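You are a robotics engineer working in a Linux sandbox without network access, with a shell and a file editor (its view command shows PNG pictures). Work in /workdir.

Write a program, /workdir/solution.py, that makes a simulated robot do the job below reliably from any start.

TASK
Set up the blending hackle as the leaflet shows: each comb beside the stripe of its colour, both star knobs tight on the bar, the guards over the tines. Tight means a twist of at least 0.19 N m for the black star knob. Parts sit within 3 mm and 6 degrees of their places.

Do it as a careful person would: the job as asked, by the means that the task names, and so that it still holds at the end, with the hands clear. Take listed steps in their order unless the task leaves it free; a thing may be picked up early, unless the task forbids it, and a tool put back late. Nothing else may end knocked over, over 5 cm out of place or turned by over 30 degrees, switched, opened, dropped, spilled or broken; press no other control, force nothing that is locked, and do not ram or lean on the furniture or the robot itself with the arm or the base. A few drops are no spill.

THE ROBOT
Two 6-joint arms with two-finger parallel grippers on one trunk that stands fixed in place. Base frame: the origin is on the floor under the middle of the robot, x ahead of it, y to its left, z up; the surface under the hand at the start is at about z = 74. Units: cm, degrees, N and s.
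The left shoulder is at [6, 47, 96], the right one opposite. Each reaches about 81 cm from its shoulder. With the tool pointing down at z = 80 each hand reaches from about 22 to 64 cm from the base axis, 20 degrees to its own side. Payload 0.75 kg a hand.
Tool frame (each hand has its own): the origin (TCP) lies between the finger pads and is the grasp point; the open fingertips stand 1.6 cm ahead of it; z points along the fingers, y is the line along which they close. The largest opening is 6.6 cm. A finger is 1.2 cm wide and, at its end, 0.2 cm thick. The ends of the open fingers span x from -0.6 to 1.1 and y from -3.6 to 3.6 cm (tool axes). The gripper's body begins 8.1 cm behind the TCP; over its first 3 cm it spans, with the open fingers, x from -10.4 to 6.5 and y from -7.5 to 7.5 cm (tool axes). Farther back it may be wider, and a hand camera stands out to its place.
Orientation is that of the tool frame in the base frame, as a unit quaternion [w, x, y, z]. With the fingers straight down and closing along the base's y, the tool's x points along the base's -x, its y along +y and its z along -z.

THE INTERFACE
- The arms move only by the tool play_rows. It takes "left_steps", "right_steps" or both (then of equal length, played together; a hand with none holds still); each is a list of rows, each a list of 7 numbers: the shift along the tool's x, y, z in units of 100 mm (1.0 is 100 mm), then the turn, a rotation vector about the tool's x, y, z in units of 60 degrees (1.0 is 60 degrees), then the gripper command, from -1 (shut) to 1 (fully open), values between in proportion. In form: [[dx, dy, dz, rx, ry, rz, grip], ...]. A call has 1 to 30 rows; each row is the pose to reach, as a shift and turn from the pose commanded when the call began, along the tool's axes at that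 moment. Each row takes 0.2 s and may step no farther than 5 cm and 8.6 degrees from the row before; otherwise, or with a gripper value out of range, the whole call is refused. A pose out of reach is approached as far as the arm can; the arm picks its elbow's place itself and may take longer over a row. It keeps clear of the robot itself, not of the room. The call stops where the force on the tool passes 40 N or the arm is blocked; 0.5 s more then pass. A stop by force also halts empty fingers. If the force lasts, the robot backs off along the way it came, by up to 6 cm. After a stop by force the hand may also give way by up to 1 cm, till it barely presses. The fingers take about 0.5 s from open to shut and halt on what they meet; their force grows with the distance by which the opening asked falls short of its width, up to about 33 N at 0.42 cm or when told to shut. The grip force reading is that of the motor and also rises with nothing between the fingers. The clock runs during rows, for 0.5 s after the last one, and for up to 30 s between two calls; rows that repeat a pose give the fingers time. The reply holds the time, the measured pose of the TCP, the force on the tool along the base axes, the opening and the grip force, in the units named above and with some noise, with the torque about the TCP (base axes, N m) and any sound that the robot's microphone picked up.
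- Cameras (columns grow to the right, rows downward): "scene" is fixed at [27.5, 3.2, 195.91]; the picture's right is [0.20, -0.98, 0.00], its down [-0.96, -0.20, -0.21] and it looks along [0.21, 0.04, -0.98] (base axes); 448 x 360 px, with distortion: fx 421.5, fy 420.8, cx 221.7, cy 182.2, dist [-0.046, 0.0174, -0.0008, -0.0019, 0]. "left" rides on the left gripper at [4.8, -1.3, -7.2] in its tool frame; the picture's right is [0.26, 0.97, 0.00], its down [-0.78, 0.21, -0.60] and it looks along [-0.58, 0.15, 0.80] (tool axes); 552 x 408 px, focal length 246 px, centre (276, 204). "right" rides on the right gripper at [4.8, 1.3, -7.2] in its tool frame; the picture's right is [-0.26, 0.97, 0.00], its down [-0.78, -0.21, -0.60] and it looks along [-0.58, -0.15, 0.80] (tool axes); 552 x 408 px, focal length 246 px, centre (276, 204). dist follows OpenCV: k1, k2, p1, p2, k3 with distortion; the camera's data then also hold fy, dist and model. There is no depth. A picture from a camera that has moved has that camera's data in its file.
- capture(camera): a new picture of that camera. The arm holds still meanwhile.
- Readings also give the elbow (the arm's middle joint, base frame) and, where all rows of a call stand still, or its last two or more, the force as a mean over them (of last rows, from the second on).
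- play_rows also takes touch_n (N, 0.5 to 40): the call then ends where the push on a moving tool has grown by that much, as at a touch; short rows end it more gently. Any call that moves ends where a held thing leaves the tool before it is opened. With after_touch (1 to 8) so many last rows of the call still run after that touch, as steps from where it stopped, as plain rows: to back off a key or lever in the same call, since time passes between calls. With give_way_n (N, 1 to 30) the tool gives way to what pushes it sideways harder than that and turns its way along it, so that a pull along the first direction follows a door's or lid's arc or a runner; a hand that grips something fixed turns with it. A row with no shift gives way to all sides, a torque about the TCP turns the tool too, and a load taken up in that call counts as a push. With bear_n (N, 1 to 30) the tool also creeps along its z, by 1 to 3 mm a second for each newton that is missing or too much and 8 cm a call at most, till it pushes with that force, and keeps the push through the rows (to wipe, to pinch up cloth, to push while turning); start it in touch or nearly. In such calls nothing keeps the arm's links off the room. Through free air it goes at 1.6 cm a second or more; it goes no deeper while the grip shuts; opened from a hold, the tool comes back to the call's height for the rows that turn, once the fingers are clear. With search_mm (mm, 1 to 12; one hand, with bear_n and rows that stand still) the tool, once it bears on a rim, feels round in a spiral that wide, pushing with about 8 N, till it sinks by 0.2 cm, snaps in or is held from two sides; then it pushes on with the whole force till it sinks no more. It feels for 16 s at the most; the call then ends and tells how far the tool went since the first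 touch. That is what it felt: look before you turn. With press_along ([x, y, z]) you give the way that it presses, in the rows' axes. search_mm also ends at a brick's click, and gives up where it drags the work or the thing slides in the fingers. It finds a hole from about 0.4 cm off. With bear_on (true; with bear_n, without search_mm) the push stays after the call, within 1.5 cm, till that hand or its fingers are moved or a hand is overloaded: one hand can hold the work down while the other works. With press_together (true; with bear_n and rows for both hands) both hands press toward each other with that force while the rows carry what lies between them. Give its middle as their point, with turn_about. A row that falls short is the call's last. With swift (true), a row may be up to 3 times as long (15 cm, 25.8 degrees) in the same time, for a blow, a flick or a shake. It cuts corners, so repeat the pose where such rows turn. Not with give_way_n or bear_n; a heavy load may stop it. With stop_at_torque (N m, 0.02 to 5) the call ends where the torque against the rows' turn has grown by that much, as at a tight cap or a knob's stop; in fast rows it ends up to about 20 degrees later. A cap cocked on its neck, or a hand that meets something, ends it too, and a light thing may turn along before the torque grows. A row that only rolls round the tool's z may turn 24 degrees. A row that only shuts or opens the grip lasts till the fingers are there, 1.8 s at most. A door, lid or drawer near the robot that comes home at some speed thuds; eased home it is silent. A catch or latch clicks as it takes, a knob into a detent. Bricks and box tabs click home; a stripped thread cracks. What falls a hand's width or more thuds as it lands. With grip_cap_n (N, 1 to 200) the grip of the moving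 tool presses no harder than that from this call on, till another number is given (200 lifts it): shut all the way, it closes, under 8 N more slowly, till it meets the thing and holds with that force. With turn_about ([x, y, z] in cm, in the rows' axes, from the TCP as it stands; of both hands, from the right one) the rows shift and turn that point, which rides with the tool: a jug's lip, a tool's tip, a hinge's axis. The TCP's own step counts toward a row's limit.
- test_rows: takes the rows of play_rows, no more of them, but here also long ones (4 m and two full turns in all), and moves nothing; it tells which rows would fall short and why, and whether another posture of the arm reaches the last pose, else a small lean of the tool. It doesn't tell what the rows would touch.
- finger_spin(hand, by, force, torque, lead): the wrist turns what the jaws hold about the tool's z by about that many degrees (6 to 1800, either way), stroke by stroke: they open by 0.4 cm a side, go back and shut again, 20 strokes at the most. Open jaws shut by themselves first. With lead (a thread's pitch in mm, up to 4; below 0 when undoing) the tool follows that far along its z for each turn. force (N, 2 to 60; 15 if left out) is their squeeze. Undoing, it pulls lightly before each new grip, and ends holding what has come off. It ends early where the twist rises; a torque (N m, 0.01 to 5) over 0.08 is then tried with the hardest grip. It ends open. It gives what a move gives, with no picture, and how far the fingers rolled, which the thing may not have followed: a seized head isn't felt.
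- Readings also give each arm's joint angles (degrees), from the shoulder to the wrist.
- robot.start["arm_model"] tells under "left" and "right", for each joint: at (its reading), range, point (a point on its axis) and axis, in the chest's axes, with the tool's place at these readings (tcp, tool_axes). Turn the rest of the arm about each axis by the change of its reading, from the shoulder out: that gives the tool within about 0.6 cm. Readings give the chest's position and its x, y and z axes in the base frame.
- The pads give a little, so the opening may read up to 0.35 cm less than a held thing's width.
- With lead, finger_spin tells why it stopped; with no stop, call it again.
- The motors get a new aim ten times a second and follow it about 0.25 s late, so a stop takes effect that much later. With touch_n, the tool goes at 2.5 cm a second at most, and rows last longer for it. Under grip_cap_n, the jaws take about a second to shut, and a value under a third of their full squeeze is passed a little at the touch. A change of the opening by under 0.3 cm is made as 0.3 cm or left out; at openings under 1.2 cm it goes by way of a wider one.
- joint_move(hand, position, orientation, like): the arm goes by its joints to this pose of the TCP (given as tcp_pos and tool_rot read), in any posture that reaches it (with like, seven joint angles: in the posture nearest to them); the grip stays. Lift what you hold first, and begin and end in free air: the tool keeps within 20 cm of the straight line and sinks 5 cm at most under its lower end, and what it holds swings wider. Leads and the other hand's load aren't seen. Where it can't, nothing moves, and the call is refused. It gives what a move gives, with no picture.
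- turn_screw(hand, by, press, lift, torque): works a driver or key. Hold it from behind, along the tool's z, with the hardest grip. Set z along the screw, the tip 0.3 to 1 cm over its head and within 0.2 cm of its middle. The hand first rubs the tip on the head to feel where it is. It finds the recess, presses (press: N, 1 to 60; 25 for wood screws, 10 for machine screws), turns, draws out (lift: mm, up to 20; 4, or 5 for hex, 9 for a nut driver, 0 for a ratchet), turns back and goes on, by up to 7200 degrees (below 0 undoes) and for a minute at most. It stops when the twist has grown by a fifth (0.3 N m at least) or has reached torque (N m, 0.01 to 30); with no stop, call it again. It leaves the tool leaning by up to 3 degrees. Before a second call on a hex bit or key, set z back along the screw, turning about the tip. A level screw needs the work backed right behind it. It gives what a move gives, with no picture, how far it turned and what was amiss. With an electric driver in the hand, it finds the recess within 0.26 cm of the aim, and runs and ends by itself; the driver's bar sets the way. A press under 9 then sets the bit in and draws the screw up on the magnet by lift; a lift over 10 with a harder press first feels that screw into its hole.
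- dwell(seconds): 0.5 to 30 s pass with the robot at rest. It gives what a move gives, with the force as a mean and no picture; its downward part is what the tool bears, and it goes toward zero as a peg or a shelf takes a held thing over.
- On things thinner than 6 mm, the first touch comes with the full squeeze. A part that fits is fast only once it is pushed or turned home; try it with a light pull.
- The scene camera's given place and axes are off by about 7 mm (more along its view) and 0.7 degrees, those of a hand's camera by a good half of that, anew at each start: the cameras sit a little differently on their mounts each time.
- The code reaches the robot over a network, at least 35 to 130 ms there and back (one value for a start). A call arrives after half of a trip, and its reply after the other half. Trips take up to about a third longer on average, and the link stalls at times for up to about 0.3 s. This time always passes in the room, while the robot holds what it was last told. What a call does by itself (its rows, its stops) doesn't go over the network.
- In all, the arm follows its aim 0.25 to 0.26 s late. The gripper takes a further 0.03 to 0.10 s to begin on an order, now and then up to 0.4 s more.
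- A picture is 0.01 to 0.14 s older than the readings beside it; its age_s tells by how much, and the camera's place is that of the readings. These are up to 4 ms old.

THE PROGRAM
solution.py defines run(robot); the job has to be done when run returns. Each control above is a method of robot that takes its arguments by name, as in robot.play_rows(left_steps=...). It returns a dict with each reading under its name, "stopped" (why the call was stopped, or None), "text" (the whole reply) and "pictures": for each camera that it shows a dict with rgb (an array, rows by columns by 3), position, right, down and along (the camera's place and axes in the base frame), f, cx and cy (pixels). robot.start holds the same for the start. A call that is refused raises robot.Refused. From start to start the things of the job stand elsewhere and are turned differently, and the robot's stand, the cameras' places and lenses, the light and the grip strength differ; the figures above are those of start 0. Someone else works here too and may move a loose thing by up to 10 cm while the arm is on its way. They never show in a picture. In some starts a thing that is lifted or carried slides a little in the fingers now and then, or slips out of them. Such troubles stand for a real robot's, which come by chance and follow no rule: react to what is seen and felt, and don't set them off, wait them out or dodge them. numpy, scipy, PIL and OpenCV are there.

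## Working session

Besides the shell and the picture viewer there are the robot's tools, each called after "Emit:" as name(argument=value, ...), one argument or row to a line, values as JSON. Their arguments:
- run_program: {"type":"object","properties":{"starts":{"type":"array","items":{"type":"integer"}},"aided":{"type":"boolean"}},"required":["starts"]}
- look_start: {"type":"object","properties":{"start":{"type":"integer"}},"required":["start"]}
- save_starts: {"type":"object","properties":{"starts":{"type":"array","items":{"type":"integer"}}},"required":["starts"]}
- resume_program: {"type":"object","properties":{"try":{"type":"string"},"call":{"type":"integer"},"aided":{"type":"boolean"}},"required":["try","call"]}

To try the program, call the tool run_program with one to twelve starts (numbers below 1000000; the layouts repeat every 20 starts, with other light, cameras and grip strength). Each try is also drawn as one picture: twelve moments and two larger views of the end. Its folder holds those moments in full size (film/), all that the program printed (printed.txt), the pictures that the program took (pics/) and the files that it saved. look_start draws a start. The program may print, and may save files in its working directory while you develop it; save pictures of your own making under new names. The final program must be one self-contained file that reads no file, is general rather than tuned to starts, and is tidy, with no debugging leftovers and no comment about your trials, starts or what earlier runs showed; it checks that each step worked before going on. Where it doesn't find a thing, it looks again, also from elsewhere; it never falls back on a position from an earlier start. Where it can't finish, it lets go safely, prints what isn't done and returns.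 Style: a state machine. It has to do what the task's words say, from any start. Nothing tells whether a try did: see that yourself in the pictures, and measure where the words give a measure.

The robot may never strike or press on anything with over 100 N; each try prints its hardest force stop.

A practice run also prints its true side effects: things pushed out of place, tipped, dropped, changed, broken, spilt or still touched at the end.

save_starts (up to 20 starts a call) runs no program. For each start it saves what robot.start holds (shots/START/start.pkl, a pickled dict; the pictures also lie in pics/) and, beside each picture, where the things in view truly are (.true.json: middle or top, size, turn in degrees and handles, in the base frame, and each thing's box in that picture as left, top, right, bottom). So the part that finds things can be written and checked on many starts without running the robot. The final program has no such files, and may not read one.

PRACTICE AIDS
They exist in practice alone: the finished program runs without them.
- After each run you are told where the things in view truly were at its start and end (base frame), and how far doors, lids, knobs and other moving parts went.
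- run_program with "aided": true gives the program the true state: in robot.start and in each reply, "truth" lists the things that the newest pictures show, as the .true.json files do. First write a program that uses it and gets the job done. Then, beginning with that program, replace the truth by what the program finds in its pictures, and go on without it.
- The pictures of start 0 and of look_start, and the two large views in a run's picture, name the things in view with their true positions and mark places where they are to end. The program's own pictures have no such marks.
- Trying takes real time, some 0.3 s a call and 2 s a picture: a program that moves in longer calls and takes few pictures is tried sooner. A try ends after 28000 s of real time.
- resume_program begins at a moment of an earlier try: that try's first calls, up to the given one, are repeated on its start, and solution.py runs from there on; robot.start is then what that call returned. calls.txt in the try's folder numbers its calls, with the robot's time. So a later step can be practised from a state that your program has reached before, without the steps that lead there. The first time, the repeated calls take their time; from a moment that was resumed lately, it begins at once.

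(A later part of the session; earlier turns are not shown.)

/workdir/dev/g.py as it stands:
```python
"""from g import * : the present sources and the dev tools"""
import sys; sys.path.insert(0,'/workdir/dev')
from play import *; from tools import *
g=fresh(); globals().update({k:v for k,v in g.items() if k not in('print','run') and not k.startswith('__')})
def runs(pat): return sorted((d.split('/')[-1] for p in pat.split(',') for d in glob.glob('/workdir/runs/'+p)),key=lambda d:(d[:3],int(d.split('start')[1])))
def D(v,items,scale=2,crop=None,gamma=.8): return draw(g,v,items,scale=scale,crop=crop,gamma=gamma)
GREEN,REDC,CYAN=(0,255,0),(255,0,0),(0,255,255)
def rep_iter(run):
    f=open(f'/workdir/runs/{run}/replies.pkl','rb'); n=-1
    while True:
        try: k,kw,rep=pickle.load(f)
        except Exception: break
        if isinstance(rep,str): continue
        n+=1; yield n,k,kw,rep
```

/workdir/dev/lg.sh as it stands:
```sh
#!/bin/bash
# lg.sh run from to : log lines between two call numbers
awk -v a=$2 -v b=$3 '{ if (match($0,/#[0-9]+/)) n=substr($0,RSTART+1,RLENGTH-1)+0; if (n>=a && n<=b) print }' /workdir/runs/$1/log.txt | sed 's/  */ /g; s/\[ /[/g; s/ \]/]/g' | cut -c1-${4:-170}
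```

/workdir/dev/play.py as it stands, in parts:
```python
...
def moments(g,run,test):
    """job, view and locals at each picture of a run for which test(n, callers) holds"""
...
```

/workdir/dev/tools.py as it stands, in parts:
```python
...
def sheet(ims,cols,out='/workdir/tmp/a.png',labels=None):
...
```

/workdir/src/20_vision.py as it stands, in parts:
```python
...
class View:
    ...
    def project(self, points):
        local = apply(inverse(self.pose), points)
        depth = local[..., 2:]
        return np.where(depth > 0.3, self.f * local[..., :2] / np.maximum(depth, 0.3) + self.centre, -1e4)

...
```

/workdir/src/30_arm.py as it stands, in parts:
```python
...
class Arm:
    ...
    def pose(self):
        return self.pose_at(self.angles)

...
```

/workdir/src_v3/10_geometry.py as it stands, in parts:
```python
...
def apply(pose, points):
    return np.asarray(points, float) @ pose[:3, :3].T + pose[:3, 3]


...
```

```bash
cd /workdir && ./dev/lg.sh 024_start0 187 200; echo ......; ./dev/lg.sh 024_start0 321 390 | head -150
```

```text
 see_block #187l share 0.99 n 501 [38.36 1.01 77.6] yaw -88 tilt 0 surprise 0 resid [0.01 -0.02 0. -0.01 -0.12 0.03]
 seated #187l share 0.89 n 56 CONFIRM blue comb True denials 0 views 1 [0.01 -0.01 0. -0.02 -0.03 0.01]
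=== CHOOSE #187 t317 real 339
=== COMB #187 t317 real 339
 #188 t321 l rows 14 tip [65.44 26.36 85.39] miss [-0.11 0.23 -0.06] lean 15 w 4.0 F [3.7, -0.8, 2.9] 
 sight #189l share 0.85 n 47 blue comb [65.36 25.63 81.33] yaw 88 tilt 0 off [-0.04 0.18 0.36 -0.35 0.2 -0.74]
 #190 grip l 1.6 -> 1.6 0.1
 #191 t324 l rows 6 tip [65.2 25.59 81.38] miss [-0.16 -0.04 0.05] lean 13 w 1.6 F [-14.9, 5.7, 1.5] 
 #192 grip l 0.0 -> 0.14 32.9
 #193 t327 l rows 5 tip [65.53 25.4 84.56] miss [0.14 -0.11 0.16] lean 15 w 0.14 F [14.9, -5.3, -2.2] 
 see_held #194l share 0.94 n 68 blue comb moved [-0.01 -0. -0.12 -0.19 0.69 0.33]
 #195 t332 l rows 20 tip [40.01 7.77 94.42] miss [0.16 0.07 -0.26] lean 8 w 0.14 F [9.2, -8.9, -0.9] 
 see_held #196l share 0.49 n 36 blue comb moved [-0.01 -0. -0.12 -0.19 0.69 0.33]
 aim #196l MISS None
 lower log failed AttributeError("type object 'L' has no attribute 'attempt'")
!!! comb: the blue comb is not seen in the fingers
=== RECOVER #196 t332 real 353
 #197 t352 l rows 16 tip [58.13 16.61 82.99] miss [-0.26 0.08 0.61] lean 9 w 0.14 F [-14.5, 8.3, 1.5] 
 see_held #198l share 0.96 n 69 blue comb moved [0.01 -0.01 -0.13 -0.19 0.75 0.34]
 #199 t354 l rows 6 tip [58.48 16.42 80.77] miss [0.1 -0.08 0.03] lean 8 w 0.14 F [-16.1, 9.5, 0.5] push [1.61 -0.86 -4.65] twist 0.03
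 #200 grip l 1.6 -> 1.54 0.1
......
 see_block #321l share 0.98 n 341 [38.46 0.99 77.6] yaw -88 tilt 0 surprise 0 resid [-0.01 -0.02 -0.07 -0.12 -0.11 0.01]
 seated #321l share 0.78 n 50 CONFIRM red comb True denials 0 views 1 [-0.03 -0.02 0.01 -0.06 0.1 0.13]
=== CHOOSE #321 t535 real 550
=== COMB #321 t535 real 550
 #322 t540 l rows 16 tip [63.03 34.44 85.47] miss [-0.05 0.11 -0.08] lean 6 w 4.0 F [-5.3, 0.6, 2.3] 
 sight #323l share 0.96 n 53 red comb [62.86 33.86 81.05] yaw 84 tilt 1 off [-0.03 0.16 -0.02 0.71 0.66 0.7]
 #324 grip l 1.6 -> 1.6 0.1
 #325 t543 l rows 6 tip [62.82 33.91 80.99] miss [-0.03 0.05 -0.06] lean 7 w 1.6 F [-2.2, 1.0, 2.0] 
 #326 grip l 0.0 -> 0.18 32.6
 #327 t545 l rows 5 tip [62.94 33.78 84.] miss [0.11 -0.11 0.05] lean 7 w 0.18 F [-0.1, -0.6, -6.1] 
 see_held #328l share 0.96 n 68 red comb moved [0.01 -0.02 -0.02 -0.2 0.08 0.02]
 #329 t551 l rows 22 tip [36.65 7.72 94.35] miss [0.14 0.01 -0.06] lean 6 w 0.18 F [8.9, -10.5, 0.7] 
 see_held #330l share 0.88 n 63 red comb moved [0.02 -0.04 -0.02 -0.32 0.12 0.55]
 see_block #330l share 1.00 n 235 [38.46 0.99 77.6] yaw -88 tilt 0 surprise 0 resid [0. -0.01 -0.08 0.64 -0.25 -0.02]
 aim #330l MISS [0.14 0.03 11.4]
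 #331 t553 l rows 9 tip [36.42 7.86 85.06] miss [-0.06 0.15 -0.1] lean 6 w 0.18 F [-2.8, 3.6, 2.3] 
 see_held #332l share 0.83 n 59 red comb moved [0.01 -0.01 -0.03 -0.21 -0.14 0.01]
 see_block #332l share 0.99 n 182 [38.46 0.99 77.6] yaw -88 tilt 0 surprise 0 resid [0. -0. -0.02 0.49 -0.21 0.02]
 aim #332l MISS [-0.11 0.21 2.06]
 #333 t555 l rows 3 tip [36.49 7.54 84.6] miss [-0.02 -0.18 0.1] lean 6 w 0.18 F [-1.1, 0.6, 1.9] 
 see_held #334l share 0.83 n 59 red comb moved [0. -0.01 -0.02 -0.19 -0.11 -0.08]
 see_block #334l share 0.99 n 196 [38.46 0.99 77.6] yaw -88 tilt 0 surprise 0 resid [0.02 0.02 -0. 0.75 -0.21 0.06]
 aim #334l MISS [-0.06 -0.18 1.58]
 #335 t556 l rows 2 tip [36.49 7.62 84.49] miss [-0.03 -0.06 -0.1] lean 6 w 0.18 F [-1.2, 1.7, 2.0] 
 #336 t557 l rows 1 tip [36.49 7.63 84.47] miss [-0.03 -0.05 -0.01] lean 6 w 0.18 F [1.4, -2.1, 1.6] 
 #337 t558 l rows 1 tip [36.48 7.65 84.45] miss [-0.05 -0.03 -0.01] lean 6 w 0.18 F [-0.1, 0.9, 0.8] 
 #338 t558 l rows 1 tip [36.48 7.66 84.44] miss [-0.06 -0.02 -0.01] lean 6 w 0.18 F [-1.3, 0.9, 0.8] 
 #339 t559 l rows 1 tip [36.65 7.81 84.4] miss [0.12 0.13 -0.03] lean 6 w 0.18 F [-1.5, 2.1, 1.8] 
 centre CENTRE 4 [0.17 0.17 1.39]
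 #340 t560 l rows 3 tip [36.81 7.67 83.97] miss [0.16 -0.14 0.35] lean 6 w 0.18 F [0.4, 1.5, 8.5] push [-0.05 0.03 -2.95] twist 0.08
 #341 t562 l rows 3 tip [36.61 7.74 84.67] miss [0.07 0.04 -0.24] lean 6 w 0.18 F [2.3, -2.9, -6.4] 
 see_held #342l share 0.85 n 60 red comb moved [0.01 -0.01 -0.02 -0.24 0.01 0.01]
 see_block #342l share 1.00 n 199 [38.46 0.99 77.6] yaw -88 tilt 0 surprise 1 resid [0.01 -0. -0.09 1.09 -0.28 0.02]
 aim #342l MISS [0.12 0.08 1.74]
 #343 t563 l rows 2 tip [36.49 7.61 84.87] miss [-0.02 -0.08 0.19] lean 6 w 0.18 F [3.4, -4.9, -4.2] 
 #344 t564 l rows 2 tip [36.45 7.64 84.9] miss [-0.06 -0.06 0.04] lean 6 w 0.18 F [0.4, -2.1, -5.4] 
 #345 t565 l rows 2 tip [36.56 7.69 84.92] miss [0.05 -0.01 0.03] lean 6 w 0.18 F [0.4, -3.1, -4.3] 
 #346 t566 l rows 1 tip [36.56 7.68 84.94] miss [0.03 -0.03 0.02] lean 6 w 0.18 F [1.6, -2.5, -3.4] 
 #347 t566 l rows 1 tip [36.58 7.68 84.96] miss [0.04 -0.03 0.02] lean 6 w 0.18 F [3.6, -4.6, -4.9] 
 centre CENTRE 4 [0.06 -0.05 2.02]
 #348 t568 l rows 5 tip [36.64 7.77 83.95] miss [0.06 0.1 0.41] lean 6 w 0.18 F [-3.0, 5.0, 4.8] push [3.29 -4.56 -7.3] twist 0.02
 #349 t569 l rows 3 tip [36.52 7.82 84.73] miss [0.01 0.11 -0.11] lean 6 w 0.18 F [1.6, -0.7, -5.4] 
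 see_held #350l share 0.78 n 56 red comb moved [0.01 -0.01 -0.06 -0.24 0.06 -0.23]
 see_block #350l share 0.98 n 194 [38.45 0.99 77.6] yaw -88 tilt 0 surprise 1 resid [0.02 -0. -0.06 1.11 -0.33 0.04]
 aim #350l MISS [-0.02 0.15 1.73]
 #351 t570 l rows 2 tip [36.56 7.66 84.89] miss [0.03 -0.04 0.15] lean 6 w 0.18 F [4.4, -7.7, -4.5] 
 #352 t571 l rows 2 tip [36.55 7.67 84.91] miss [0.03 -0.04 0.03] lean 6 w 0.18 F [4.5, -5.3, -5.1] 
 #353 t572 l rows 1 tip [36.52 7.66 84.99] miss [0.01 -0.05 0.08] lean 6 w 0.18 F [5.4, -6.5, -4.0] 
 #354 t573 l rows 2 tip [36.49 7.69 85.02] miss [-0.02 -0.02 0.03] lean 6 w 0.18 F [8.3, -10.1, -2.2] 
 centre CENTRE 4 [-0.02 -0.04 2.03]
 #355 t575 l rows 5 tip [36.6 7.69 83.98] miss [0.11 0. 0.38] lean 6 w 0.18 F [0.9, -0.6, 2.8] push [3.52 -4.8 -9.17] twist 0.05
 #356 t576 l rows 3 tip [36.45 7.85 84.88] miss [-0.06 0.15 -0.02] lean 6 w 0.18 F [1.9, -2.0, -5.5] 
 see_held #357l share 0.83 n 59 red comb moved [0. -0.01 -0.01 -0.18 -0.08 -0.22]
 see_block #357l share 0.96 n 188 [38.45 0.99 77.6] yaw -88 tilt 0 surprise 1 resid [0.02 -0.01 -0.03 1.1 -0.4 -0.05]
 aim #357l MISS [-0.08 0.2 1.91]
 #358 t578 l rows 3 tip [36.52 7.77 84.56] miss [0.01 0.06 0.09] lean 6 w 0.18 F [-4.8, 5.6, 1.2] 
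 see_held #359l share 0.85 n 61 red comb moved [0.01 -0.01 -0.09 -0.25 0.08 -0.43]
 see_block #359l share 0.99 n 198 [38.45 0.99 77.6] yaw -88 tilt 0 surprise 1 resid [0.02 0.01 0.06 1.15 -0.44 0.02]
 aim #359l MISS [0.01 0.08 1.44]
 #360 t578 l rows 1 tip [36.47 7.78 84.49] miss [-0.04 0.07 -0.07] lean 6 w 0.18 F [-4.2, 5.3, -0.1] 
 #361 t580 l rows 2 tip [36.45 7.77 84.49] miss [-0.07 0.07 -0.01] lean 6 w 0.18 F [-5.6, 6.3, 1.3] 
 #362 t580 l rows 2 tip [36.58 7.68 84.49] miss [0.07 -0.02 -0.01] lean 6 w 0.18 F [-1.1, 2.1, 2.9] 
 #363 t582 l rows 2 tip [36.5 7.6 84.48] miss [-0.03 -0.1 -0.01] lean 6 w 0.18 F [-2.7, 2.2, 1.6] 
 #364 t582 l rows 2 tip [36.51 7.65 84.46] miss [-0. -0.05 -0.01] lean 6 w 0.18 F [-1.9, 2.2, 0.3] 
 centre CENTRE 4 [-0. -0.06 1.34]
 #365 t584 l rows 3 tip [36.63 7.5 84.03] miss [0.12 -0.16 0.31] lean 6 w 0.18 F [-0.2, -0.2, 2.2] push [0.91 -1.07 -4.58] twist 0.05
 #366 t585 l rows 4 tip [36.71 7.56 83.89] miss [0.18 -0.13 0.97] lean 7 w 0.18 F [-4.2, 5.6, 13.2] push [2.1 -2.72 -8.2] twist 0.05
 #367 t587 l rows 4 tip [36.57 7.66 85.2] miss [0.05 -0.03 0.18] lean 6 w 0.18 F [0.3, 0.5, -5.1] 
 see_held #368l share 0.83 n 60 red comb moved [0.01 -0. -0.02 -0.02 -0.23 -0.16]
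 see_block #368l share 0.99 n 203 [38.45 0.99 77.6] yaw -88 tilt 0 surprise 1 resid [-0. 0. -0.07 1.07 -0.22 0.05]
 aim #368l MISS [0.04 -0.05 2.24]
 #369 t588 l rows 3 tip [36.47 7.82 84.46] miss [-0.05 0.1 0.] lean 6 w 0.18 F [-4.8, 6.8, -0.3] 
 see_held #370l share 0.83 n 60 red comb moved [0.01 -0.01 -0.07 -0.21 -0.03 -0.02]
 see_block #370l share 0.98 n 190 [38.44 1. 77.6] yaw -88 tilt 0 surprise 1 resid [-0.01 -0.01 0.01 0.98 -0.34 0.05]
 aim #370l MISS [-0.02 0.1 1.4]
 #371 t589 l rows 1 tip [36.47 7.81 84.45] miss [-0.01 0.07 -0.02] lean 6 w 0.18 F [-4.4, 5.7, 1.2] 
 #372 t590 l rows 1 tip [36.47 7.81 84.45] miss [-0.01 0.07 -0.] lean 6 w 0.18 F [-3.5, 5.3, 1.5] 
 #373 t591 l rows 1 tip [36.49 7.8 84.44] miss [0.01 0.05 -0.01] lean 6 w 0.18 F [-4.2, 5.1, 2.4] 
 #374 t592 l rows 1 tip [36.5 7.73 84.4] miss [0.02 -0.02 -0.04] lean 6 w 0.18 F [-6.7, 7.2, 0.9] 
 centre CENTRE 4 [0.02 0. 1.34]
 #375 t593 l rows 3 tip [36.61 7.53 83.94] miss [0.12 -0.21 0.29] lean 6 w 0.18 F [0.8, -0.1, 3.9] push [0.4 -0.27 -3.78] twist 0.04
 #376 t594 l rows 4 tip [36.76 7.57 83.88] miss [0.27 -0.16 1.03] lean 7 w 0.18 F [-1.1, 1.2, 15.8] push [2.42 -3.17 -9.15] twist 0.05
 #377 t596 l rows 4 tip [36.6 7.66 85.02] miss [0.11 -0.06 0.07] lean 7 w 0.18 F [1.2, -1.8, -5.5] 
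 see_held #378l share 0.79 n 57 red comb moved [0.03 -0.01 -0.06 -0.09 -0.27 -0.01]
 see_block #378l share 1.00 n 201 [38.45 0.99 77.6] yaw -88 tilt 0 surprise 1 resid [0.04 0.02 -0.05 0.95 -0.25 0.02]
 aim #378l MISS [0.07 -0.02 2.01]
 #379 t597 l rows 3 tip [36.53 7.66 84.66] miss [0.01 0. 0.14] lean 6 w 0.18 F [-2.5, 3.0, 2.2] 
 see_held #380l share 0.81 n 58 red comb moved [0.02 -0.01 -0.07 -0.19 -0.37 -0.02]
 see_block #380l share 1.00 n 202 [38.44 1. 77.6] yaw -88 tilt 0 surprise 1 resid [-0.02 -0.01 -0. 0.98 -0.29 0.05]
 aim #380l MISS [0.05 -0.05 1.6]
 #381 t598 l rows 1 tip [36.44 7.7 84.55] miss [-0.05 -0. -0.1] lean 6 w 0.18 F [-4.1, 4.7, 0.6] 
 #382 t599 l rows 2 tip [36.44 7.69 84.52] miss [-0.05 -0. -0.03] lean 6 w 0.18 F [0.5, 1.1, 1.4] 
 #383 t600 l rows 2 tip [36.44 7.69 84.51] miss [-0.05 -0. -0.01] lean 6 w 0.18 F [-1.3, 1.5, 1.9] 
 #384 t601 l rows 2 tip [36.44 7.68 84.5] miss [-0.06 -0.01 -0.01] lean 6 w 0.18 F [-2.6, 4.1, 1.5] 
 #385 t602 l rows 2 tip [36.52 7.71 84.48] miss [0.02 0.02 -0.01] lean 6 w 0.18 F [-2.2, 3.5, 1.0] 
 centre CENTRE 4 [0.06 0.04 1.43]
 #386 t604 l rows 4 tip [36.69 7.56 84.] miss [0.17 -0.15 0.34] lean 6 w 0.18 F [-2.8, 5.5, 5.0] push [-0.9 1.04 -1.9] twist 0.04
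 #387 t605 l rows 4 tip [36.96 7.32 83.96] miss [0.47 -0.41 1.1] lean 8 w 0.18 F [0.0, 0.1, 14.9] push [0.52 -0.82 -9.98] twist 0.05
 #388 t607 l rows 4 tip [36.57 7.64 85.05] miss [0.08 -0.08 0.1] lean 7 w 0.18 F [0.5, -1.2, -5.4] 
 lower LOWER red comb attempt 5 [0.1 -0.12 2.]
!!! comb: the red comb does not go into its place
=== RECOVER #388 t607 real 622
 #389 grip l 1.6 -> 1.58 0.0
 #390 t630 l rows 5 tip [36.79 7.31 89.62] miss [0.04 -0.15 0.5] lean 8 w 1.58 F [1.0, -1.4, -5.0] 
=== SURVEY #390 t630 real 661
```

```bash
cd /workdir && cat dev/play.py dev/tools.py | head -150; ls runs/024_start0 runs/024_start0/pics | head -40
```

```text
"""replays a recorded run through the present dev build; gives its globals"""
import sys; sys.path.insert(0,'/workdir/dev')
import tools, glob, numpy as np, re, pickle
def fresh(log='/workdir/tmp/log.txt', pre=''):
    g={'LOGNAME':log}
    for f in sorted(glob.glob('/workdir/src/[0-9]*.py')): exec(compile(open(f).read(),f,'exec'),g)
    exec(pre,g); exec(compile(open('/workdir/dev/hooks.py').read(),'hooks','exec'),g); return g
def replay(run,upto=None,pre='',g=None):
    g=g or fresh(pre=pre)
    try: g['run'](tools.Replay(run,upto))
    except tools.EndOfReplay as e: print('end of replay',e)
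    return g
def states(run):
    f=open(f'/workdir/runs/{run}/states.pkl','rb'); out=[]
    while True:
        try: out.append(pickle.load(f))
        except EOFError: return out
def survey_views(g,run,k=0):
    """a job after the k-th survey of a run, and that survey's views (screens not yet added)"""
    S=states(run); i=[n for n,s in enumerate(S) if s[1]=='SURVEY'][k]; R=tools.replies(run)
    class Rb: start=R[0][2]; Refused=Exception
    j=g['Job'](Rb); after=S[i+1] if i+1<len(S) else None
    g['_restore'](j,after[2]); V=[]; n=0
    for name,kw,rep in R[1:]:
        if isinstance(rep,str): continue
        n+=1
        if n>after[0]: break
        if 'left_tcp_pos' in rep:
            for a in j.arms: a.read(rep)
        if n>S[i][0]:
            for c,p in rep.get('pictures',{}).items():
                a=getattr(j,c); v=g['_view'](a,p); v.n=n; V.append(v)
    j.loose=[]; return j,V

import functools, zlib
@functools.lru_cache(1)
def _replies(run): return [r for r in tools.replies(run) if not isinstance(r[2],str)]
def index(run):
    f=open(f'/workdir/runs/{run}/views.pkl','rb'); out=[]
    while True:
        try: out.append(pickle.load(f))
        except EOFError: return out
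def moments(g,run,test):
    """job, view and locals at each picture of a run for which test(n, callers) holds"""
    R=_replies(run); first=index(run)[0][0]; off=0 if first<5 else states(run)[0][0]
    for n,hand,chain,loc,z in index(run):
        if not test(n,chain): continue
        class Rb: start=R[0][2]; Refused=Exception
        j=g['Job'](Rb); parts=g['_restore'](j,pickle.loads(zlib.decompress(z))); a=getattr(j,hand)
        v=g['_view'](a,R[n-off][2]['pictures'][hand]); v.n=n; v.chain=chain
        yield j,v,{**loc,'part':parts.get(loc.get('part'))}
def job_at(g,run,n):
    """the job as it stood when the state at call n began"""
    R=tools.replies(run)[:1] if False else None
    f=open(f'/workdir/runs/{run}/replies.pkl','rb'); st=pickle.load(f)[2]
    class Rb: start=st; Refused=Exception
    j=g['Job'](Rb); f=open(f'/workdir/runs/{run}/states.pkl','rb')
    while True:
        s=pickle.load(f)
        if s[0]>=n: break
    g['_restore'](j,s[2]); return j
import sys, glob, pickle, json
sys.path.insert(0,'/workdir/dev')
import numpy as np
np.set_printoptions(linewidth=200,suppress=True,precision=2)
def load(g, upto=99):
    for f in sorted(glob.glob('/workdir/src/[0-9]*.py')):
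        if int(f.split('/')[-1][:2])<=upto: exec(compile(open(f).read(),f,'exec'),g)
def draw(g, view, items, scale=2, crop=None, rot=True, gamma=1.0):
    """items: (pose, rows or model, colour)"""
    cv2=g['cv2']
    im=cv2.resize((255*(np.clip(view.rgb,0,255)/255)**gamma).astype('u1'),None,fx=scale,fy=scale,interpolation=cv2.INTER_CUBIC)
    allp=[]
    for it in items:
        pose,model,col=it[:3]; screens=it[3] if len(it)>3 else ()
        rows=model(g['apply'](g['inverse'](pose),view.eye)) if callable(model) else np.array(model,float)
        P=g['apply'](pose,rows[:,:3])
        if callable(model): P=P[view.shows(P,screens)]
        px=view.project(P); allp.append(px)
        for u in (px+.5)*scale-.5:
            if abs(u).max()<5000: cv2.circle(im,(int(u[0]*16),int(u[1]*16)),int(16*(1 if scale<4 else 1.5)),col,-1,cv2.LINE_AA,4)
    if crop is not None:
        if np.isscalar(crop):
            c=np.vstack(allp).mean(0) if len(np.vstack(allp)) else view.centre; crop=(c[0],c[1],crop,crop)
        w,h=int(crop[2]*scale),int(crop[3]*scale)
        im=cv2.getRectSubPix(im,(w,h),(float(round(crop[0]*scale)),float(round(crop[1]*scale))))
    return im[::-1,::-1].copy() if rot else im
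def sheet(ims,cols,out='/workdir/tmp/a.png',labels=None):
    import cv2
    h=max(i.shape[0] for i in ims); w=max(i.shape[1] for i in ims)
    W=np.zeros(((len(ims)+cols-1)//cols*h,cols*w,3),'u1')
    for k,i in enumerate(ims):
        i=np.ascontiguousarray(i)
        if labels: cv2.putText(i,str(labels[k]),(3,14),0,.5,(255,255,0),1,cv2.LINE_AA)
        W[k//cols*h:k//cols*h+i.shape[0],k%cols*w:k%cols*w+i.shape[1]]=i
    cv2.imwrite(out,W[...,::-1])
def replies(run):
    f=open(f'/workdir/runs/{run}/replies.pkl','rb'); out=[]
    while True:
        try: out.append(pickle.load(f))
        except (EOFError,pickle.UnpicklingError): return out
class EndOfReplay(Exception): pass
class Replay:
    replay=True
    class Refused(Exception): pass
    def __init__(s,run,upto=None): s.log=replies(run)[:upto and upto+1]; s.start=s.log[0][2]; s.i=0
    def __getattr__(s,k):
        def call(**kw):
            s.i+=1
            if s.i>=len(s.log) or s.log[s.i][0]!=k: raise EndOfReplay(s.i,k)
            if isinstance(s.log[s.i][2],str): raise s.Refused(s.log[s.i][2])
            return s.log[s.i][2]
        return call
def truth(s):
    T={}
    for f in glob.glob(f'/workdir/shots/{s%20}/pics/*.true.json'):
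        for t in json.load(open(f))['things']: T[(t['name'],tuple(t['centre']))]=t
    return list(T.values())
def pics(g,run):
    """all views of a recorded run, with finger-calibrated but otherwise raw arms"""
    r=Replay(run); arms={h:g['Arm'](r,h) for h in('left','right')}; out=[]
    for h,a in arms.items(): a.find_fingers(r.start['pictures'][h])
    for n,(k,kw,rep) in enumerate(r.log):
        if isinstance(rep,str): continue
        if 'left_tcp_pos' in rep:
            for a in arms.values(): a.read(rep)
        for c,p in rep.get('pictures',{}).items():
            if c in arms: v=arms[c].view(p); v.n=n; v.width=arms[c].width; out.append(v)
    return arms,out
def oldpics(g,run):
    """views from a run's pics folder (open fingers assumed)"""
    import cv2
    class R: pass
    r=R(); r.start=pickle.load(open('/workdir/shots/0/start.pkl','rb')); arms={h:g['Arm'](r,h) for h in('left','right')}; out=[]
    for f in sorted(glob.glob(f'/workdir/runs/{run}/pics/*.png')):
        n,h=f.split('/')[-1][:-4].split('_')
        if h not in arms: continue
        p=json.load(open(f[:-3]+'json')); p['rgb']=cv2.imread(f)[...,::-1]; a=arms[h]
        if n=='000': a.find_fingers(p)
        a.angles=g['backward'](a.shoulder,g['frame'](np.array([p['right'],p['down'],p['along']]).T,p['position'])@g['inverse'](g['CAMERAS'][h]))
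        v=a.view(p); v.n=int(n); out.append(v)
    return arms,out
def shades(v,rot=True):
    S=lambda n:(v.shade(n)[...,None]+1)/2
    im=S('red')*[255,0,0]+S('blue')*[0,80,255]+S('wood')*[230,170,40]+S('table')*[0,150,0]+S('grey')*[150,150,150]
    im=np.clip(im*(1-S('black'))*(.4+.6*S('free')),0,255).astype('u1'); return im[::-1,::-1].copy() if rot else im
def refine(g,model,P,obs,sigma,reach=2,its=4,prior=None,screens=(),spacing=None):
    """model(P)->model(eye); obs: list of [views,pose]; refines P and the poses"""
    G=type('G',(),g); P=np.array(P,float); n=len(P); P0=P.copy(); prior=np.ones(n)*.3 if prior is None else np.array(prior); pri=[o[1] for o in obs]
    ap,mv,inv=g['apply'],g['moved'],g['inverse']
runs/024_start0:
calls.txt
film
film.png
log.txt
pics
printed.txt
replies.pkl
solution.py
states.pkl
views.pkl

runs/024_start0/pics:
000_left.json
000_left.png
000_right.json
000_right.png
000_scene.json
000_scene.png
003_left.json
003_left.png
004_right.json
004_right.png
007_left.json
007_left.png
008_right.json
008_right.png
011_left.json
011_left.png
012_right.json
012_right.png
015_left.json
015_left.png
018_right.json
018_right.png
024_right.json
024_right.png
030_right.json
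030_right.png
034_right.json
```

```bash
cd /workdir && cat > tmp/a.py <<'E'
import sys; sys.path.insert(0,'dev')
from g import *
ims=[];L=[]
for j,v,loc in moments(g,'024_start0',lambda n,c:n in(196,334,359,370,380,390+2)):
    a=v.arm
    if not a.part: continue
    it=[(a.pose@a.hold,a.part.kind.model,GREEN),(j.block,block_model,CYAN)]
    c=v.project(apply(a.pose@a.hold,[[0,0,-5]]))[0]
    ims.append(D(v,it,scale=4,crop=(c[0],c[1],130,130)));L.append(v.n)
sheet(ims,3,labels=L)
E
python tmp/a.py
```

```text
(no output)
```

View /workdir/tmp/a.png

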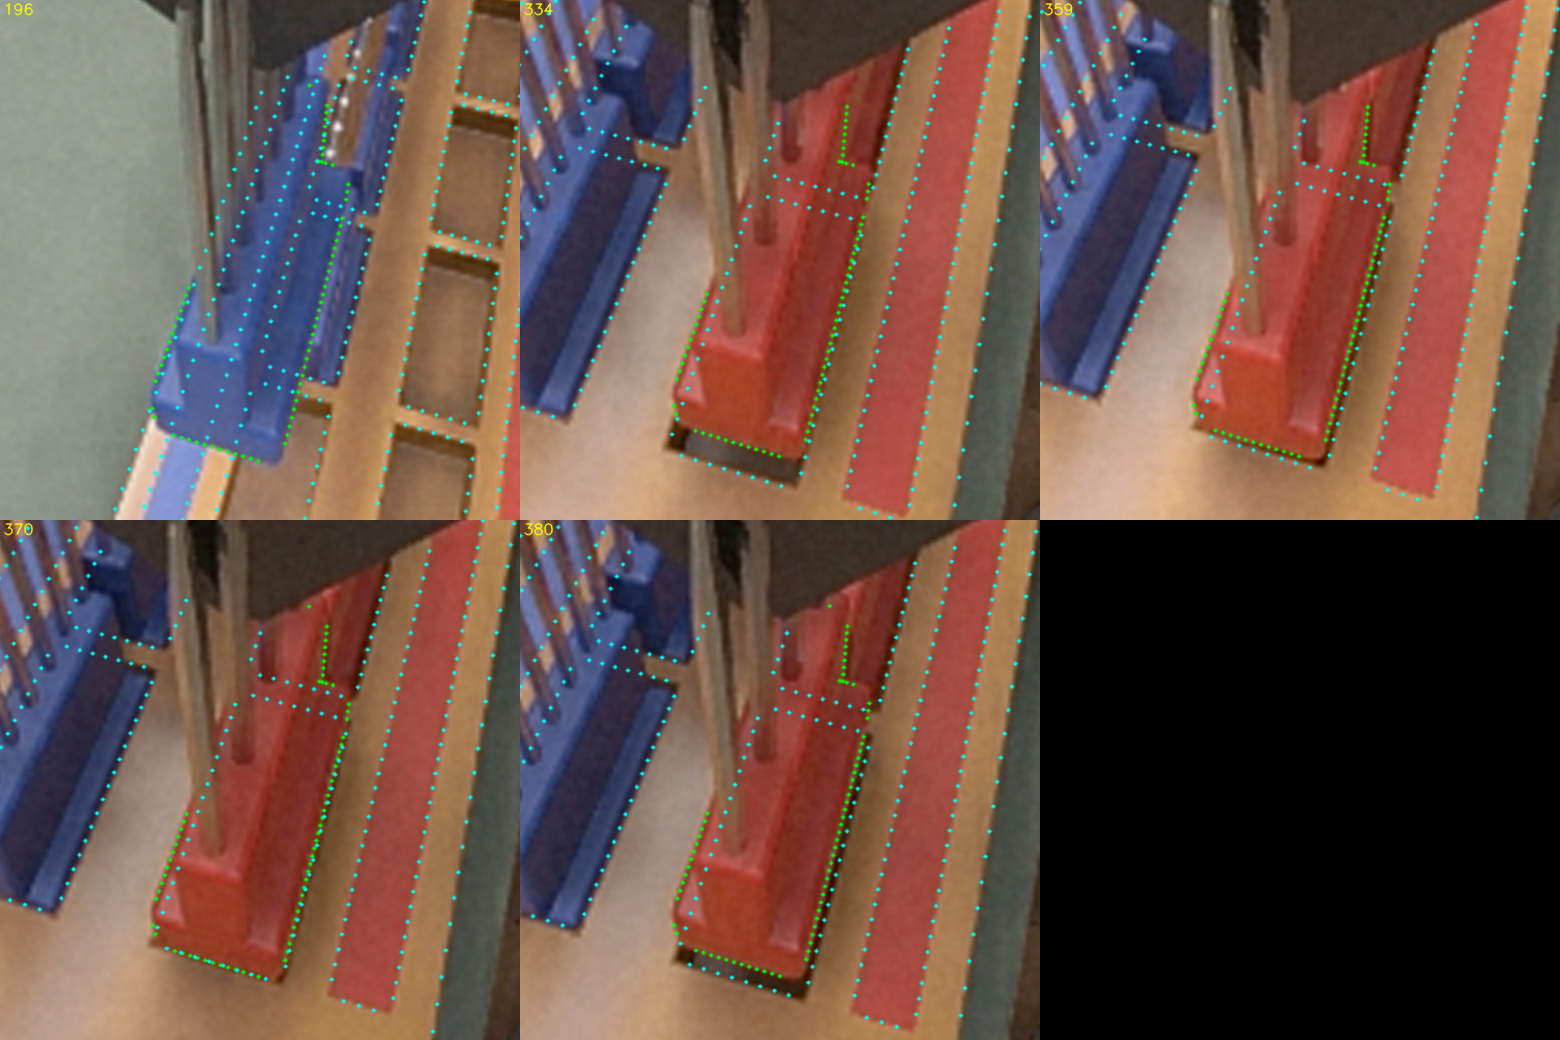

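```bash
cd /workdir && for d in runs/024_*; do echo "$d: $(grep -h 'LOWER' $d/log.txt | sed 's/.*LOWER //; s/  */ /g; s/ comb//; s/attempt //; s/\[ /[/g' | tr '\n' ';' | cut -c1-600)"; done; echo; for d in runs/023_*; do echo "$d: $(grep -h 'LOWER' $d/log.txt | sed 's/.*LOWER //; s/  */ /g; s/ comb//; s/attempt //; s/\[ /[/g' | tr '\n' ';' | cut -c1-500)"; done; sed -n '/def aim/,/def vantage/p' src_v3/70_hands.py
```

```text
runs/024_start0: blue 0 [0.02 -0.03 -0.09];blue 0 [-0.04 0.02 -0.1 ];blue 0 [-0.03 0.04 -0.03];blue 0 [-0.05 -0. -0.23];red 0 [-0.01 -0.04 0.01];red 0 [0.09 -0.11 -0.19];red 0 [0.06 -0.03 -0.04];red 5 [0.1 -0.12 2. ];
runs/024_start10: blue 4 [0.01 -0.07 0.06];blue 0 [0.08 0.05 0.07];blue 0 [0.06 -0.01 0.01];blue 0 [0.15 -0.02 0.07];red 0 [0.03 -0.05 0.21];red 3 [-0.03 -0. -0.05];red 0 [-0.03 0.01 -0.06];red 0 [-0.01 -0. -0.23];bar 0 [-0.06 0.11 0.07] [0.05 0.11 -0.01];knob 0 [0.03 0.04 0.69];knob 2 [0. -0.12 0.7 ];guard 1 [0.12 0.18 0.18];guard 0 [0.19 -0.03 0.05];
runs/024_start11: blue 0 [0.08 0.01 0.01];blue 0 [0.11 0.01 0.29];blue 0 [0.05 -0.07 0.17];blue 0 [0.01 -0.02 0.2 ];red 0 [0. -0.02 -0.16];red 0 [0.08 0. -0.03];red 0 [0.03 -0.06 0.03];red 0 [-0.05 -0.03 0.1 ];bar 0 [0.14 -0.04 0.01] [0.1 -0.04 0.05];
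runs/024_start13: blue 0 [-0.03 -0.1 0.06];blue 0 [-0.01 -0.03 -0.02];blue 0 [-0.59 -0.47 2.53];blue 0 [1.25 -2.2 0.06];blue 0 [1.24 -2.75 2.1 ];
runs/024_start2: blue 1 [0.04 -0.01 0.04];blue 0 [0.06 -0.02 -0.17];blue 0 [0.04 -0.05 0.01];blue 2 [0.1 -0.05 0.1 ];red 0 [0.07 -0.11 0. ];red 1 [0.09 -0.11 -0.07];red 0 [-0.05 0.03 -0.15];red 0 [-0.02 -0.04 -0.17];bar 1 [0.07 0.04 0.08] [0.02 0.06 -0.03];knob 0 [0.04 0.05 0.71];knob 0 [0.01 -0.08 0.63];
runs/024_start3: 
runs/024_start4: blue 1 [0.1 -0.05 -0.06];blue 0 [-0.05 0.08 -0.12];blue 0 [0.09 -0.05 -0.07];blue 0 [0.12 -0.07 0.08];red 0 [0.01 -0.13 -0.24];red 0 [0.08 -0.09 -0.1 ];red 0 [0.01 -0.03 -0.18];red 0 [0.05 -0.03 -0.15];bar 0 [0.08 -0.04 0.03] [0.11 -0.03 0. ];knob 0 [0.04 -0.09 0.67];knob 2 [0.02 -0.05 0.64];
runs/024_start6: blue 0 [-0.04 0.02 0.02];blue 0 [0.02 -0.04 0.03];blue 0 [0.07 -0.02 0.13];blue 0 [0.04 -0.06 0.08];red 0 [0.04 -0.06 -0.07];red 2 [0.03 -0.09 -0.15];red 0 [-0. -0.09 0.02];red 3 [0.02 -0.06 -0.03];bar 1 [0.08 -0. 0.07] [0.16 -0.03 -0.01];knob 0 [0.07 0.07 0.71];knob 0 [-0.01 -0.04 0.66];guard 0 [0.1 0.09 -0. ];guard 0 [0.25 0.06 0.2 ];
runs/024_start7: blue 0 [0.1 -0.04 0.07];blue 0 [0.08 -0.02 0.15];blue 1 [0.09 -0.14 0.1 ];blue 0 [0.09 -0.1 0.19];red 1 [-0.05 -0.03 -0.07];red 0 [0.06 -0.04 -0.11];red 1 [-0.02 0.03 -0.03];red 0 [0.1 -0.08 0.06];bar 2 [-0.06 -0.09 -0.05] [0.18 -0.04 0.11];knob 0 [-0.03 0.09 0.69];knob 2 [0.01 -0.08 0.68];guard 0 [0.04 0.2 0.22];guard 1 [0.29 0.23 0.11];

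runs/023_start0: 
runs/023_start10: 
runs/023_start11: 
runs/023_start13: 
runs/023_start2: 
runs/023_start3: 
runs/023_start4: 
runs/023_start6: 
runs/023_start7: 
runs/023_start8: 
    def aim(self, seat, held=True):
        """Looks with each holding hand. Gives its pose with the part seated, and how far off that it is now.

        A part in two hands pivots in their fingers, so there each hand keeps its lean and only minds its own end."""
        goals, misses, arms = {}, [], self.holders()
        for arm in arms:
            view = arm.view()
            if held:
                self.see_held(arm, view)
            place = self.see_seat(view, seat)
            foot = np.r_[apply(inverse(arm.hold), TIPS[:3, 3])[:2], -arm.part.kind.height]
            goal = place @ inverse(arm.hold if len(arms) == 1 else arm.taken)
            goals[arm] = shift(*apply(place, foot) - apply(goal @ arm.hold, foot)) @ goal
            misses.append(apply(arm.pose @ arm.hold, foot) - apply(place, foot))
        return goals, np.array(misses)

    def lower(self, seat, rim, rest=0.0, feel=False):
        """Lowers the held part into its seat, from over the rim that it has to pass, to where it comes to rest.

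        With feel, a hand that is left on the rim feels round for the way in."""
        def move(heights, speed, **options):
            drive({arm: arm.route([arm.nearest(shift(z=z) @ goal) for z in heights], speed)
                   for arm, goal in goals.items()}, **options)

        sunk = min((rim + rest) / 2, rest + 0.45)
        self.travel({arm: self.raised(arm, self.block @ seat @ inverse(arm.hold)) for arm in self.holders()})
        goals, misses = self.aim(seat)
        move([max(misses[:, 2].min() - 1, rim + 1), rim + 1], 1.5)
        for _ in range(5):
            for _ in range(5):
                goals, misses = self.aim(seat)
                if np.linalg.norm(misses[:, :2], axis=1).max() < 0.12 and np.abs(misses[:, 2] - rim - 0.3).max() < 0.25:
                    break
                move([rim + 0.3], 0.5)
            for depth in sorted({max(rim - 0.5, rest - 0.2) if feel else rest - 0.2, rest - 0.2}, reverse=True):
                move([depth], 0.4, free=False)
                goals, misses = self.aim(seat, held=False)
                stuck = [arm for arm, miss in zip(goals, misses) if miss[2] > max(sunk, depth + 0.35)]
                if stuck and feel:
                    for arm in stuck:
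                        arm.feel()
                    goals, misses = self.aim(seat, held=False)
                if misses[:, 2].max() > max(sunk, depth + 0.35):
                    break
            else:
                return
            move([rim + 0.7], 0.6)
        raise Trouble(f"the {self.holders()[0].part.kind.name} does not go into its place")

    def vantage(self, arm, kind, place, screens, views):
```

```bash
cd /workdir && for d in runs/023_*; do echo "$d: $(grep -E '^=== (COMB|BAR)' $d/log.txt | awk '{n=substr($3,2); if (p) printf "%d ", n-p; p=n}')"; done; for d in runs/024_*; do echo "$d: $(grep -E '^=== (COMB|BAR)' $d/log.txt | awk '{n=substr($3,2); if (p) printf "%d ", n-p; p=n}')"; done;  ./dev/lg.sh 024_start10 116 169 | grep -v "see_block\|grip" | cut -c1-150
```

```text
runs/023_start0: 20 23 19 20 19 20 19 19 13 
runs/023_start10: 26 19 19 21 27 23 19 21 13 
runs/023_start11: 26 27 35 19 19 20 25 19 14 
runs/023_start13: 19 27 19 19 19 19 23 23 14 
runs/023_start2: 22 21 27 21 19 23 23 19 14 
runs/023_start3: 20 21 19 19 26 21 19 19 13 
runs/023_start4: 20 20 19 26 23 19 25 21 21 2 21 
runs/023_start6: 23 19 20 21 19 20 19 21 13 
runs/023_start7: 28 20 49 20 21 19 19 25 21 21 21 
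runs/023_start8: 27 23 20 22 23 20 45 19 16 
runs/024_start0: 27 21 24 38 20 27 25 24 94 
runs/024_start10: 53 24 24 19 24 43 21 20 13 
runs/024_start11: 25 21 31 24 22 24 21 27 14 
runs/024_start13: 25 26 37 58 
runs/024_start2: 28 26 21 37 24 33 23 19 14 
runs/024_start3: 24 24 24 
runs/024_start4: 32 23 21 20 19 24 20 19 13 
runs/024_start6: 26 26 25 24 20 45 24 44 13 
runs/024_start7: 25 21 32 25 28 24 30 24 34 14 
 pull PULL [1. -1. 15. 4.] lean 28 gone 4.4
=== TOW #116 t232 real 261
 plan fault 0.0 None
 plan fault 0.0 None
=== CHOOSE #116 t232 real 261
=== COMB #116 t232 real 261
 #117 t236 l rows 11 tip [39.04 25.9 85.65] miss [-0.04 -0.07 0.13] lean 12 w 4.0 F [0.9, -1.8, 3.3] 
 sight #118l share 0.95 n 58 blue comb [39.88 25.67 80.96] yaw 141 tilt 1 off [0.13 -0.26 -0.16 0.72 -0.11 -0.25]
 #120 t239 l rows 7 tip [39.93 25.6 81.04] miss [0.05 -0.07 0.09] lean 12 w 1.59 F [1.4, -1.5, 3.9] 
 #122 t242 l rows 5 tip [39.65 25.84 83.59] miss [-0.23 0.23 -0.37] lean 11 w 0.14 F [0.2, 0.9, -5.9] 
 see_held #123l share 0.94 n 75 blue comb moved [0.03 -0.03 0.01 0.16 0.08 0.29]
 #124 t247 l rows 20 tip [38.54 -3.96 94.5] miss [0.2 0.23 -0.13] lean 15 w 0.14 F [-5.2, 8.5, -1.7] 
 see_held #125l share 0.99 n 80 blue comb moved [0.02 -0.03 0.11 0.36 -0.26 0.06]
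 aim #125l MISS [0.48 -0.12 11.57]
 #126 t250 l rows 9 tip [38.29 -4.16 85.05] miss [-0.04 0.02 -0.13] lean 12 w 0.14 F [-8.0, 11.5, 0.4] 
 see_held #127l share 0.99 n 80 blue comb moved [0.01 -0.03 0.18 0.55 -0.53 0.1]
 aim #127l MISS [-0.07 0.04 2.09]
 #128 t251 l rows 3 tip [38.25 -4.19 84.38] miss [-0.11 -0.01 -0.08] lean 12 w 0.14 F [-5.8, 9.0, 0.8] 
 see_held #129l share 0.99 n 80 blue comb moved [0.03 -0.02 0.16 0.37 -0.32 -0.02]
 aim #129l MISS [-0.14 0.02 1.43]
 #130 t252 l rows 2 tip [38.33 -4.15 84.38] miss [-0.03 0.06 -0.] lean 12 w 0.14 F [-5.0, 9.3, 0.8] 
 #131 t253 l rows 1 tip [38.32 -4.16 84.28] miss [-0.06 0.04 -0.11] lean 12 w 0.14 F [-8.4, 11.4, 0.6] 
 #132 t254 l rows 1 tip [38.36 -4.17 84.2] miss [-0.02 0.03 -0.09] lean 12 w 0.14 F [-6.9, 10.6, 0.8] 
 #133 t255 l rows 1 tip [38.35 -4.16 84.1] miss [-0.04 0.05 -0.1] lean 12 w 0.14 F [-9.7, 14.6, 0.2] 
 #134 t256 l rows 1 tip [38.37 -4.17 84.11] miss [-0.02 0.04 -0.01] lean 12 w 0.14 F [-10.2, 14.4, -0.2] 
 centre CENTRE 4 [-0.03 0.05 1.15]
 #135 t257 l rows 3 tip [38.54 -4.26 83.92] miss [0.17 -0.08 0.37] lean 12 w 0.14 F [-2.1, 2.3, 3.8] push [1.37 -2.59 -4.95] twist 0.02
 #136 t258 l rows 3 tip [38.58 -4.33 85.] miss [0.19 -0.14 0.15] lean 13 w 0.14 F [1.5, -2.4, -6.0] 
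 see_held #137l share 0.98 n 79 blue comb moved [0.02 -0.01 0.17 0.67 -0.58 0.21]
 aim #137l MISS [0.18 -0.18 2.06]
 #138 t260 l rows 3 tip [38.55 -4.28 84.75] miss [0.14 -0.13 0.31] lean 13 w 0.14 F [12.9, -19.6, -0.8] 
 see_held #139l share 0.99 n 80 blue comb moved [0.02 -0.02 0.15 0.51 -0.53 0.14]
 aim #139l MISS [0.23 -0.18 1.77]
 #140 t261 l rows 2 tip [38.45 -4.29 84.65] miss [0.07 -0.13 0.18] lean 13 w 0.14 F [3.6, -6.1, 2.2] 
 see_held #141l share 0.99 n 80 blue comb moved [0.02 -0.03 0.2 0.58 -0.65 0.14]
 aim #141l MISS [0.09 -0.13 1.73]
 #142 t262 l rows 2 tip [38.26 -4.15 84.58] miss [-0.13 0.04 -0.05] lean 13 w 0.14 F [-10.4, 14.8, -1.3] 
 #143 t263 l rows 2 tip [38.32 -4.08 84.56] miss [-0.06 0.12 -0.03] lean 12 w 0.14 F [-7.8, 11.7, -0.1] 
 #144 t264 l rows 2 tip [38.43 -4.22 84.51] miss [0.05 -0.03 -0.07] lean 13 w 0.14 F [-10.3, 15.6, -1.8] 
 centre CENTRE 3 [0.04 -0.02 1.59]
 #145 t266 l rows 4 tip [38.63 -4.44 84.18] miss [0.2 -0.22 0.65] lean 13 w 0.14 F [7.2, -10.1, 11.7] push [-1.85 2.69 -1.3] twist 0.03
 #146 t267 l rows 3 tip [38.45 -4.18 84.6] miss [0.04 0.02 -0.22] lean 13 w 0.14 F [0.9, 0.2, -5.9] 
 see_held #147l share 0.99 n 80 blue comb moved [0.06 -0.02 0.19 0.79 -1.27 0.04]
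 aim #147l MISS [0.05 0.08 1.66]
 #148 t268 l rows 1 tip [38.4 -4.24 84.67] miss [-0.01 -0. 0.06] lean 13 w 0.14 F [1.1, -3.5, -4.9] 
 centre CENTRE 1 [-0.02 0.01 1.73]
 #149 t269 l rows 4 tip [38.52 -4.52 84.19] miss [0.13 -0.28 0.65] lean 14 w 0.14 F [5.0, -7.2, 10.2] push [0. 0.06 -4.83] twist 0.00
 #150 t270 l rows 3 tip [38.38 -4.29 84.94] miss [-0.02 -0.08 0.1] lean 14 w 0.14 F [12.3, -18.5, -2.3] 
 see_held #151l share 0.99 n 80 blue comb moved [0.05 -0.02 0.17 0.71 -1.42 0.22]
 aim #151l MISS [0.04 -0.13 2.]
 #152 t272 l rows 3 tip [38.28 -4.16 84.52] miss [-0.1 0.04 0.07] lean 13 w 0.14 F [-8.5, 13.5, -0.6] 
 see_held #153l share 0.99 n 80 blue comb moved [0.06 -0.02 0.17 0.52 -1.3 0.04]
 aim #153l MISS [-0.11 0.08 1.55]
 #154 t273 l rows 2 tip [38.29 -4.17 84.44] miss [-0.07 0.05 -0.08] lean 13 w 0.14 F [-8.7, 11.0, -0.1] 
 #155 t274 l rows 2 tip [38.42 -4.18 84.45] miss [0.05 0.04 -0.01] lean 13 w 0.14 F [-9.7, 11.8, -1.9] 
 #156 t275 l rows 1 tip [38.45 -4.21 84.46] miss [0.06 -0.01 0.] lean 14 w 0.14 F [-2.0, 4.1, 0.4] 
 #157 t276 l rows 1 tip [38.39 -4.18 84.49] miss [-0. 0.02 0.03] lean 13 w 0.14 F [-9.8, 14.6, -1.7] 
 centre CENTRE 4 [0. 0.04 1.52]
 #158 t277 l rows 4 tip [38.58 -4.41 84.19] miss [0.19 -0.23 0.63] lean 14 w 0.14 F [4.7, -6.3, 9.7] push [-0.73 0.95 -3.19] twist 0.03
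 #159 t278 l rows 3 tip [38.5 -4.24 84.78] miss [0.11 -0.01 -0.08] lean 13 w 0.14 F [-11.4, 15.6, -1.0] 
 see_held #160l share 0.98 n 80 blue comb moved [0.06 -0.03 0.18 0.69 -1.85 0.19]
 aim #160l MISS [0.1 0.03 1.85]
 #161 t280 l rows 3 tip [38.42 -4.23 84.53] miss [0.04 -0.03 0.09] lean 14 w 0.14 F [12.8, -19.0, -1.2] 
 see_held #162l share 0.98 n 80 blue comb moved [0.07 -0.03 0.2 0.61 -1.71 0.14]
 aim #162l MISS [0.05 -0.05 1.6]
 #163 t281 l rows 1 tip [38.39 -4.19 84.54] miss [0.01 0. 0.02] lean 14 w 0.14 F [12.7, -18.9, -2.0] 
 centre CENTRE 1 [0.02 -0.01 1.61]
 #164 t282 l rows 4 tip [38.36 -4.17 83.46] miss [-0.04 0.03 -0.07] lean 14 w 0.14 F [-7.3, 11.0, 0.2] push [1.06 -1.66 -1.13] twist 0.01
 #165 t283 l rows 3 tip [38.41 -4.29 82.99] miss [0.01 -0.07 0.26] lean 14 w 0.14 F [-2.8, 4.3, 1.7] push [2.88 -4.64 -5.42] twist 0.07
 lower LOWER blue comb attempt 4 [0.01 -0.07 0.06]
 #167 t287 l rows 5 tip [38.35 -4.21 86.39] miss [-0.06 0.08 -0.09] lean 14 w 1.54 F [0.6, -0.1, -5.9] 
 #168 t289 l rows 5 tip [38.79 -1.33 88.32] miss [-0.06 -0.19 0.3] lean 10 w 6.59 F [8.2, -12.4, -2.2] 
 seated #169l share 0.99 n 69 CONFIRM blue comb True denials 0 views 1 [-0. -0.02 0. -0.06 0.02 0.09]
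=== CHOOSE #169 t289 real 319
=== COMB #169 t289 real 319
```

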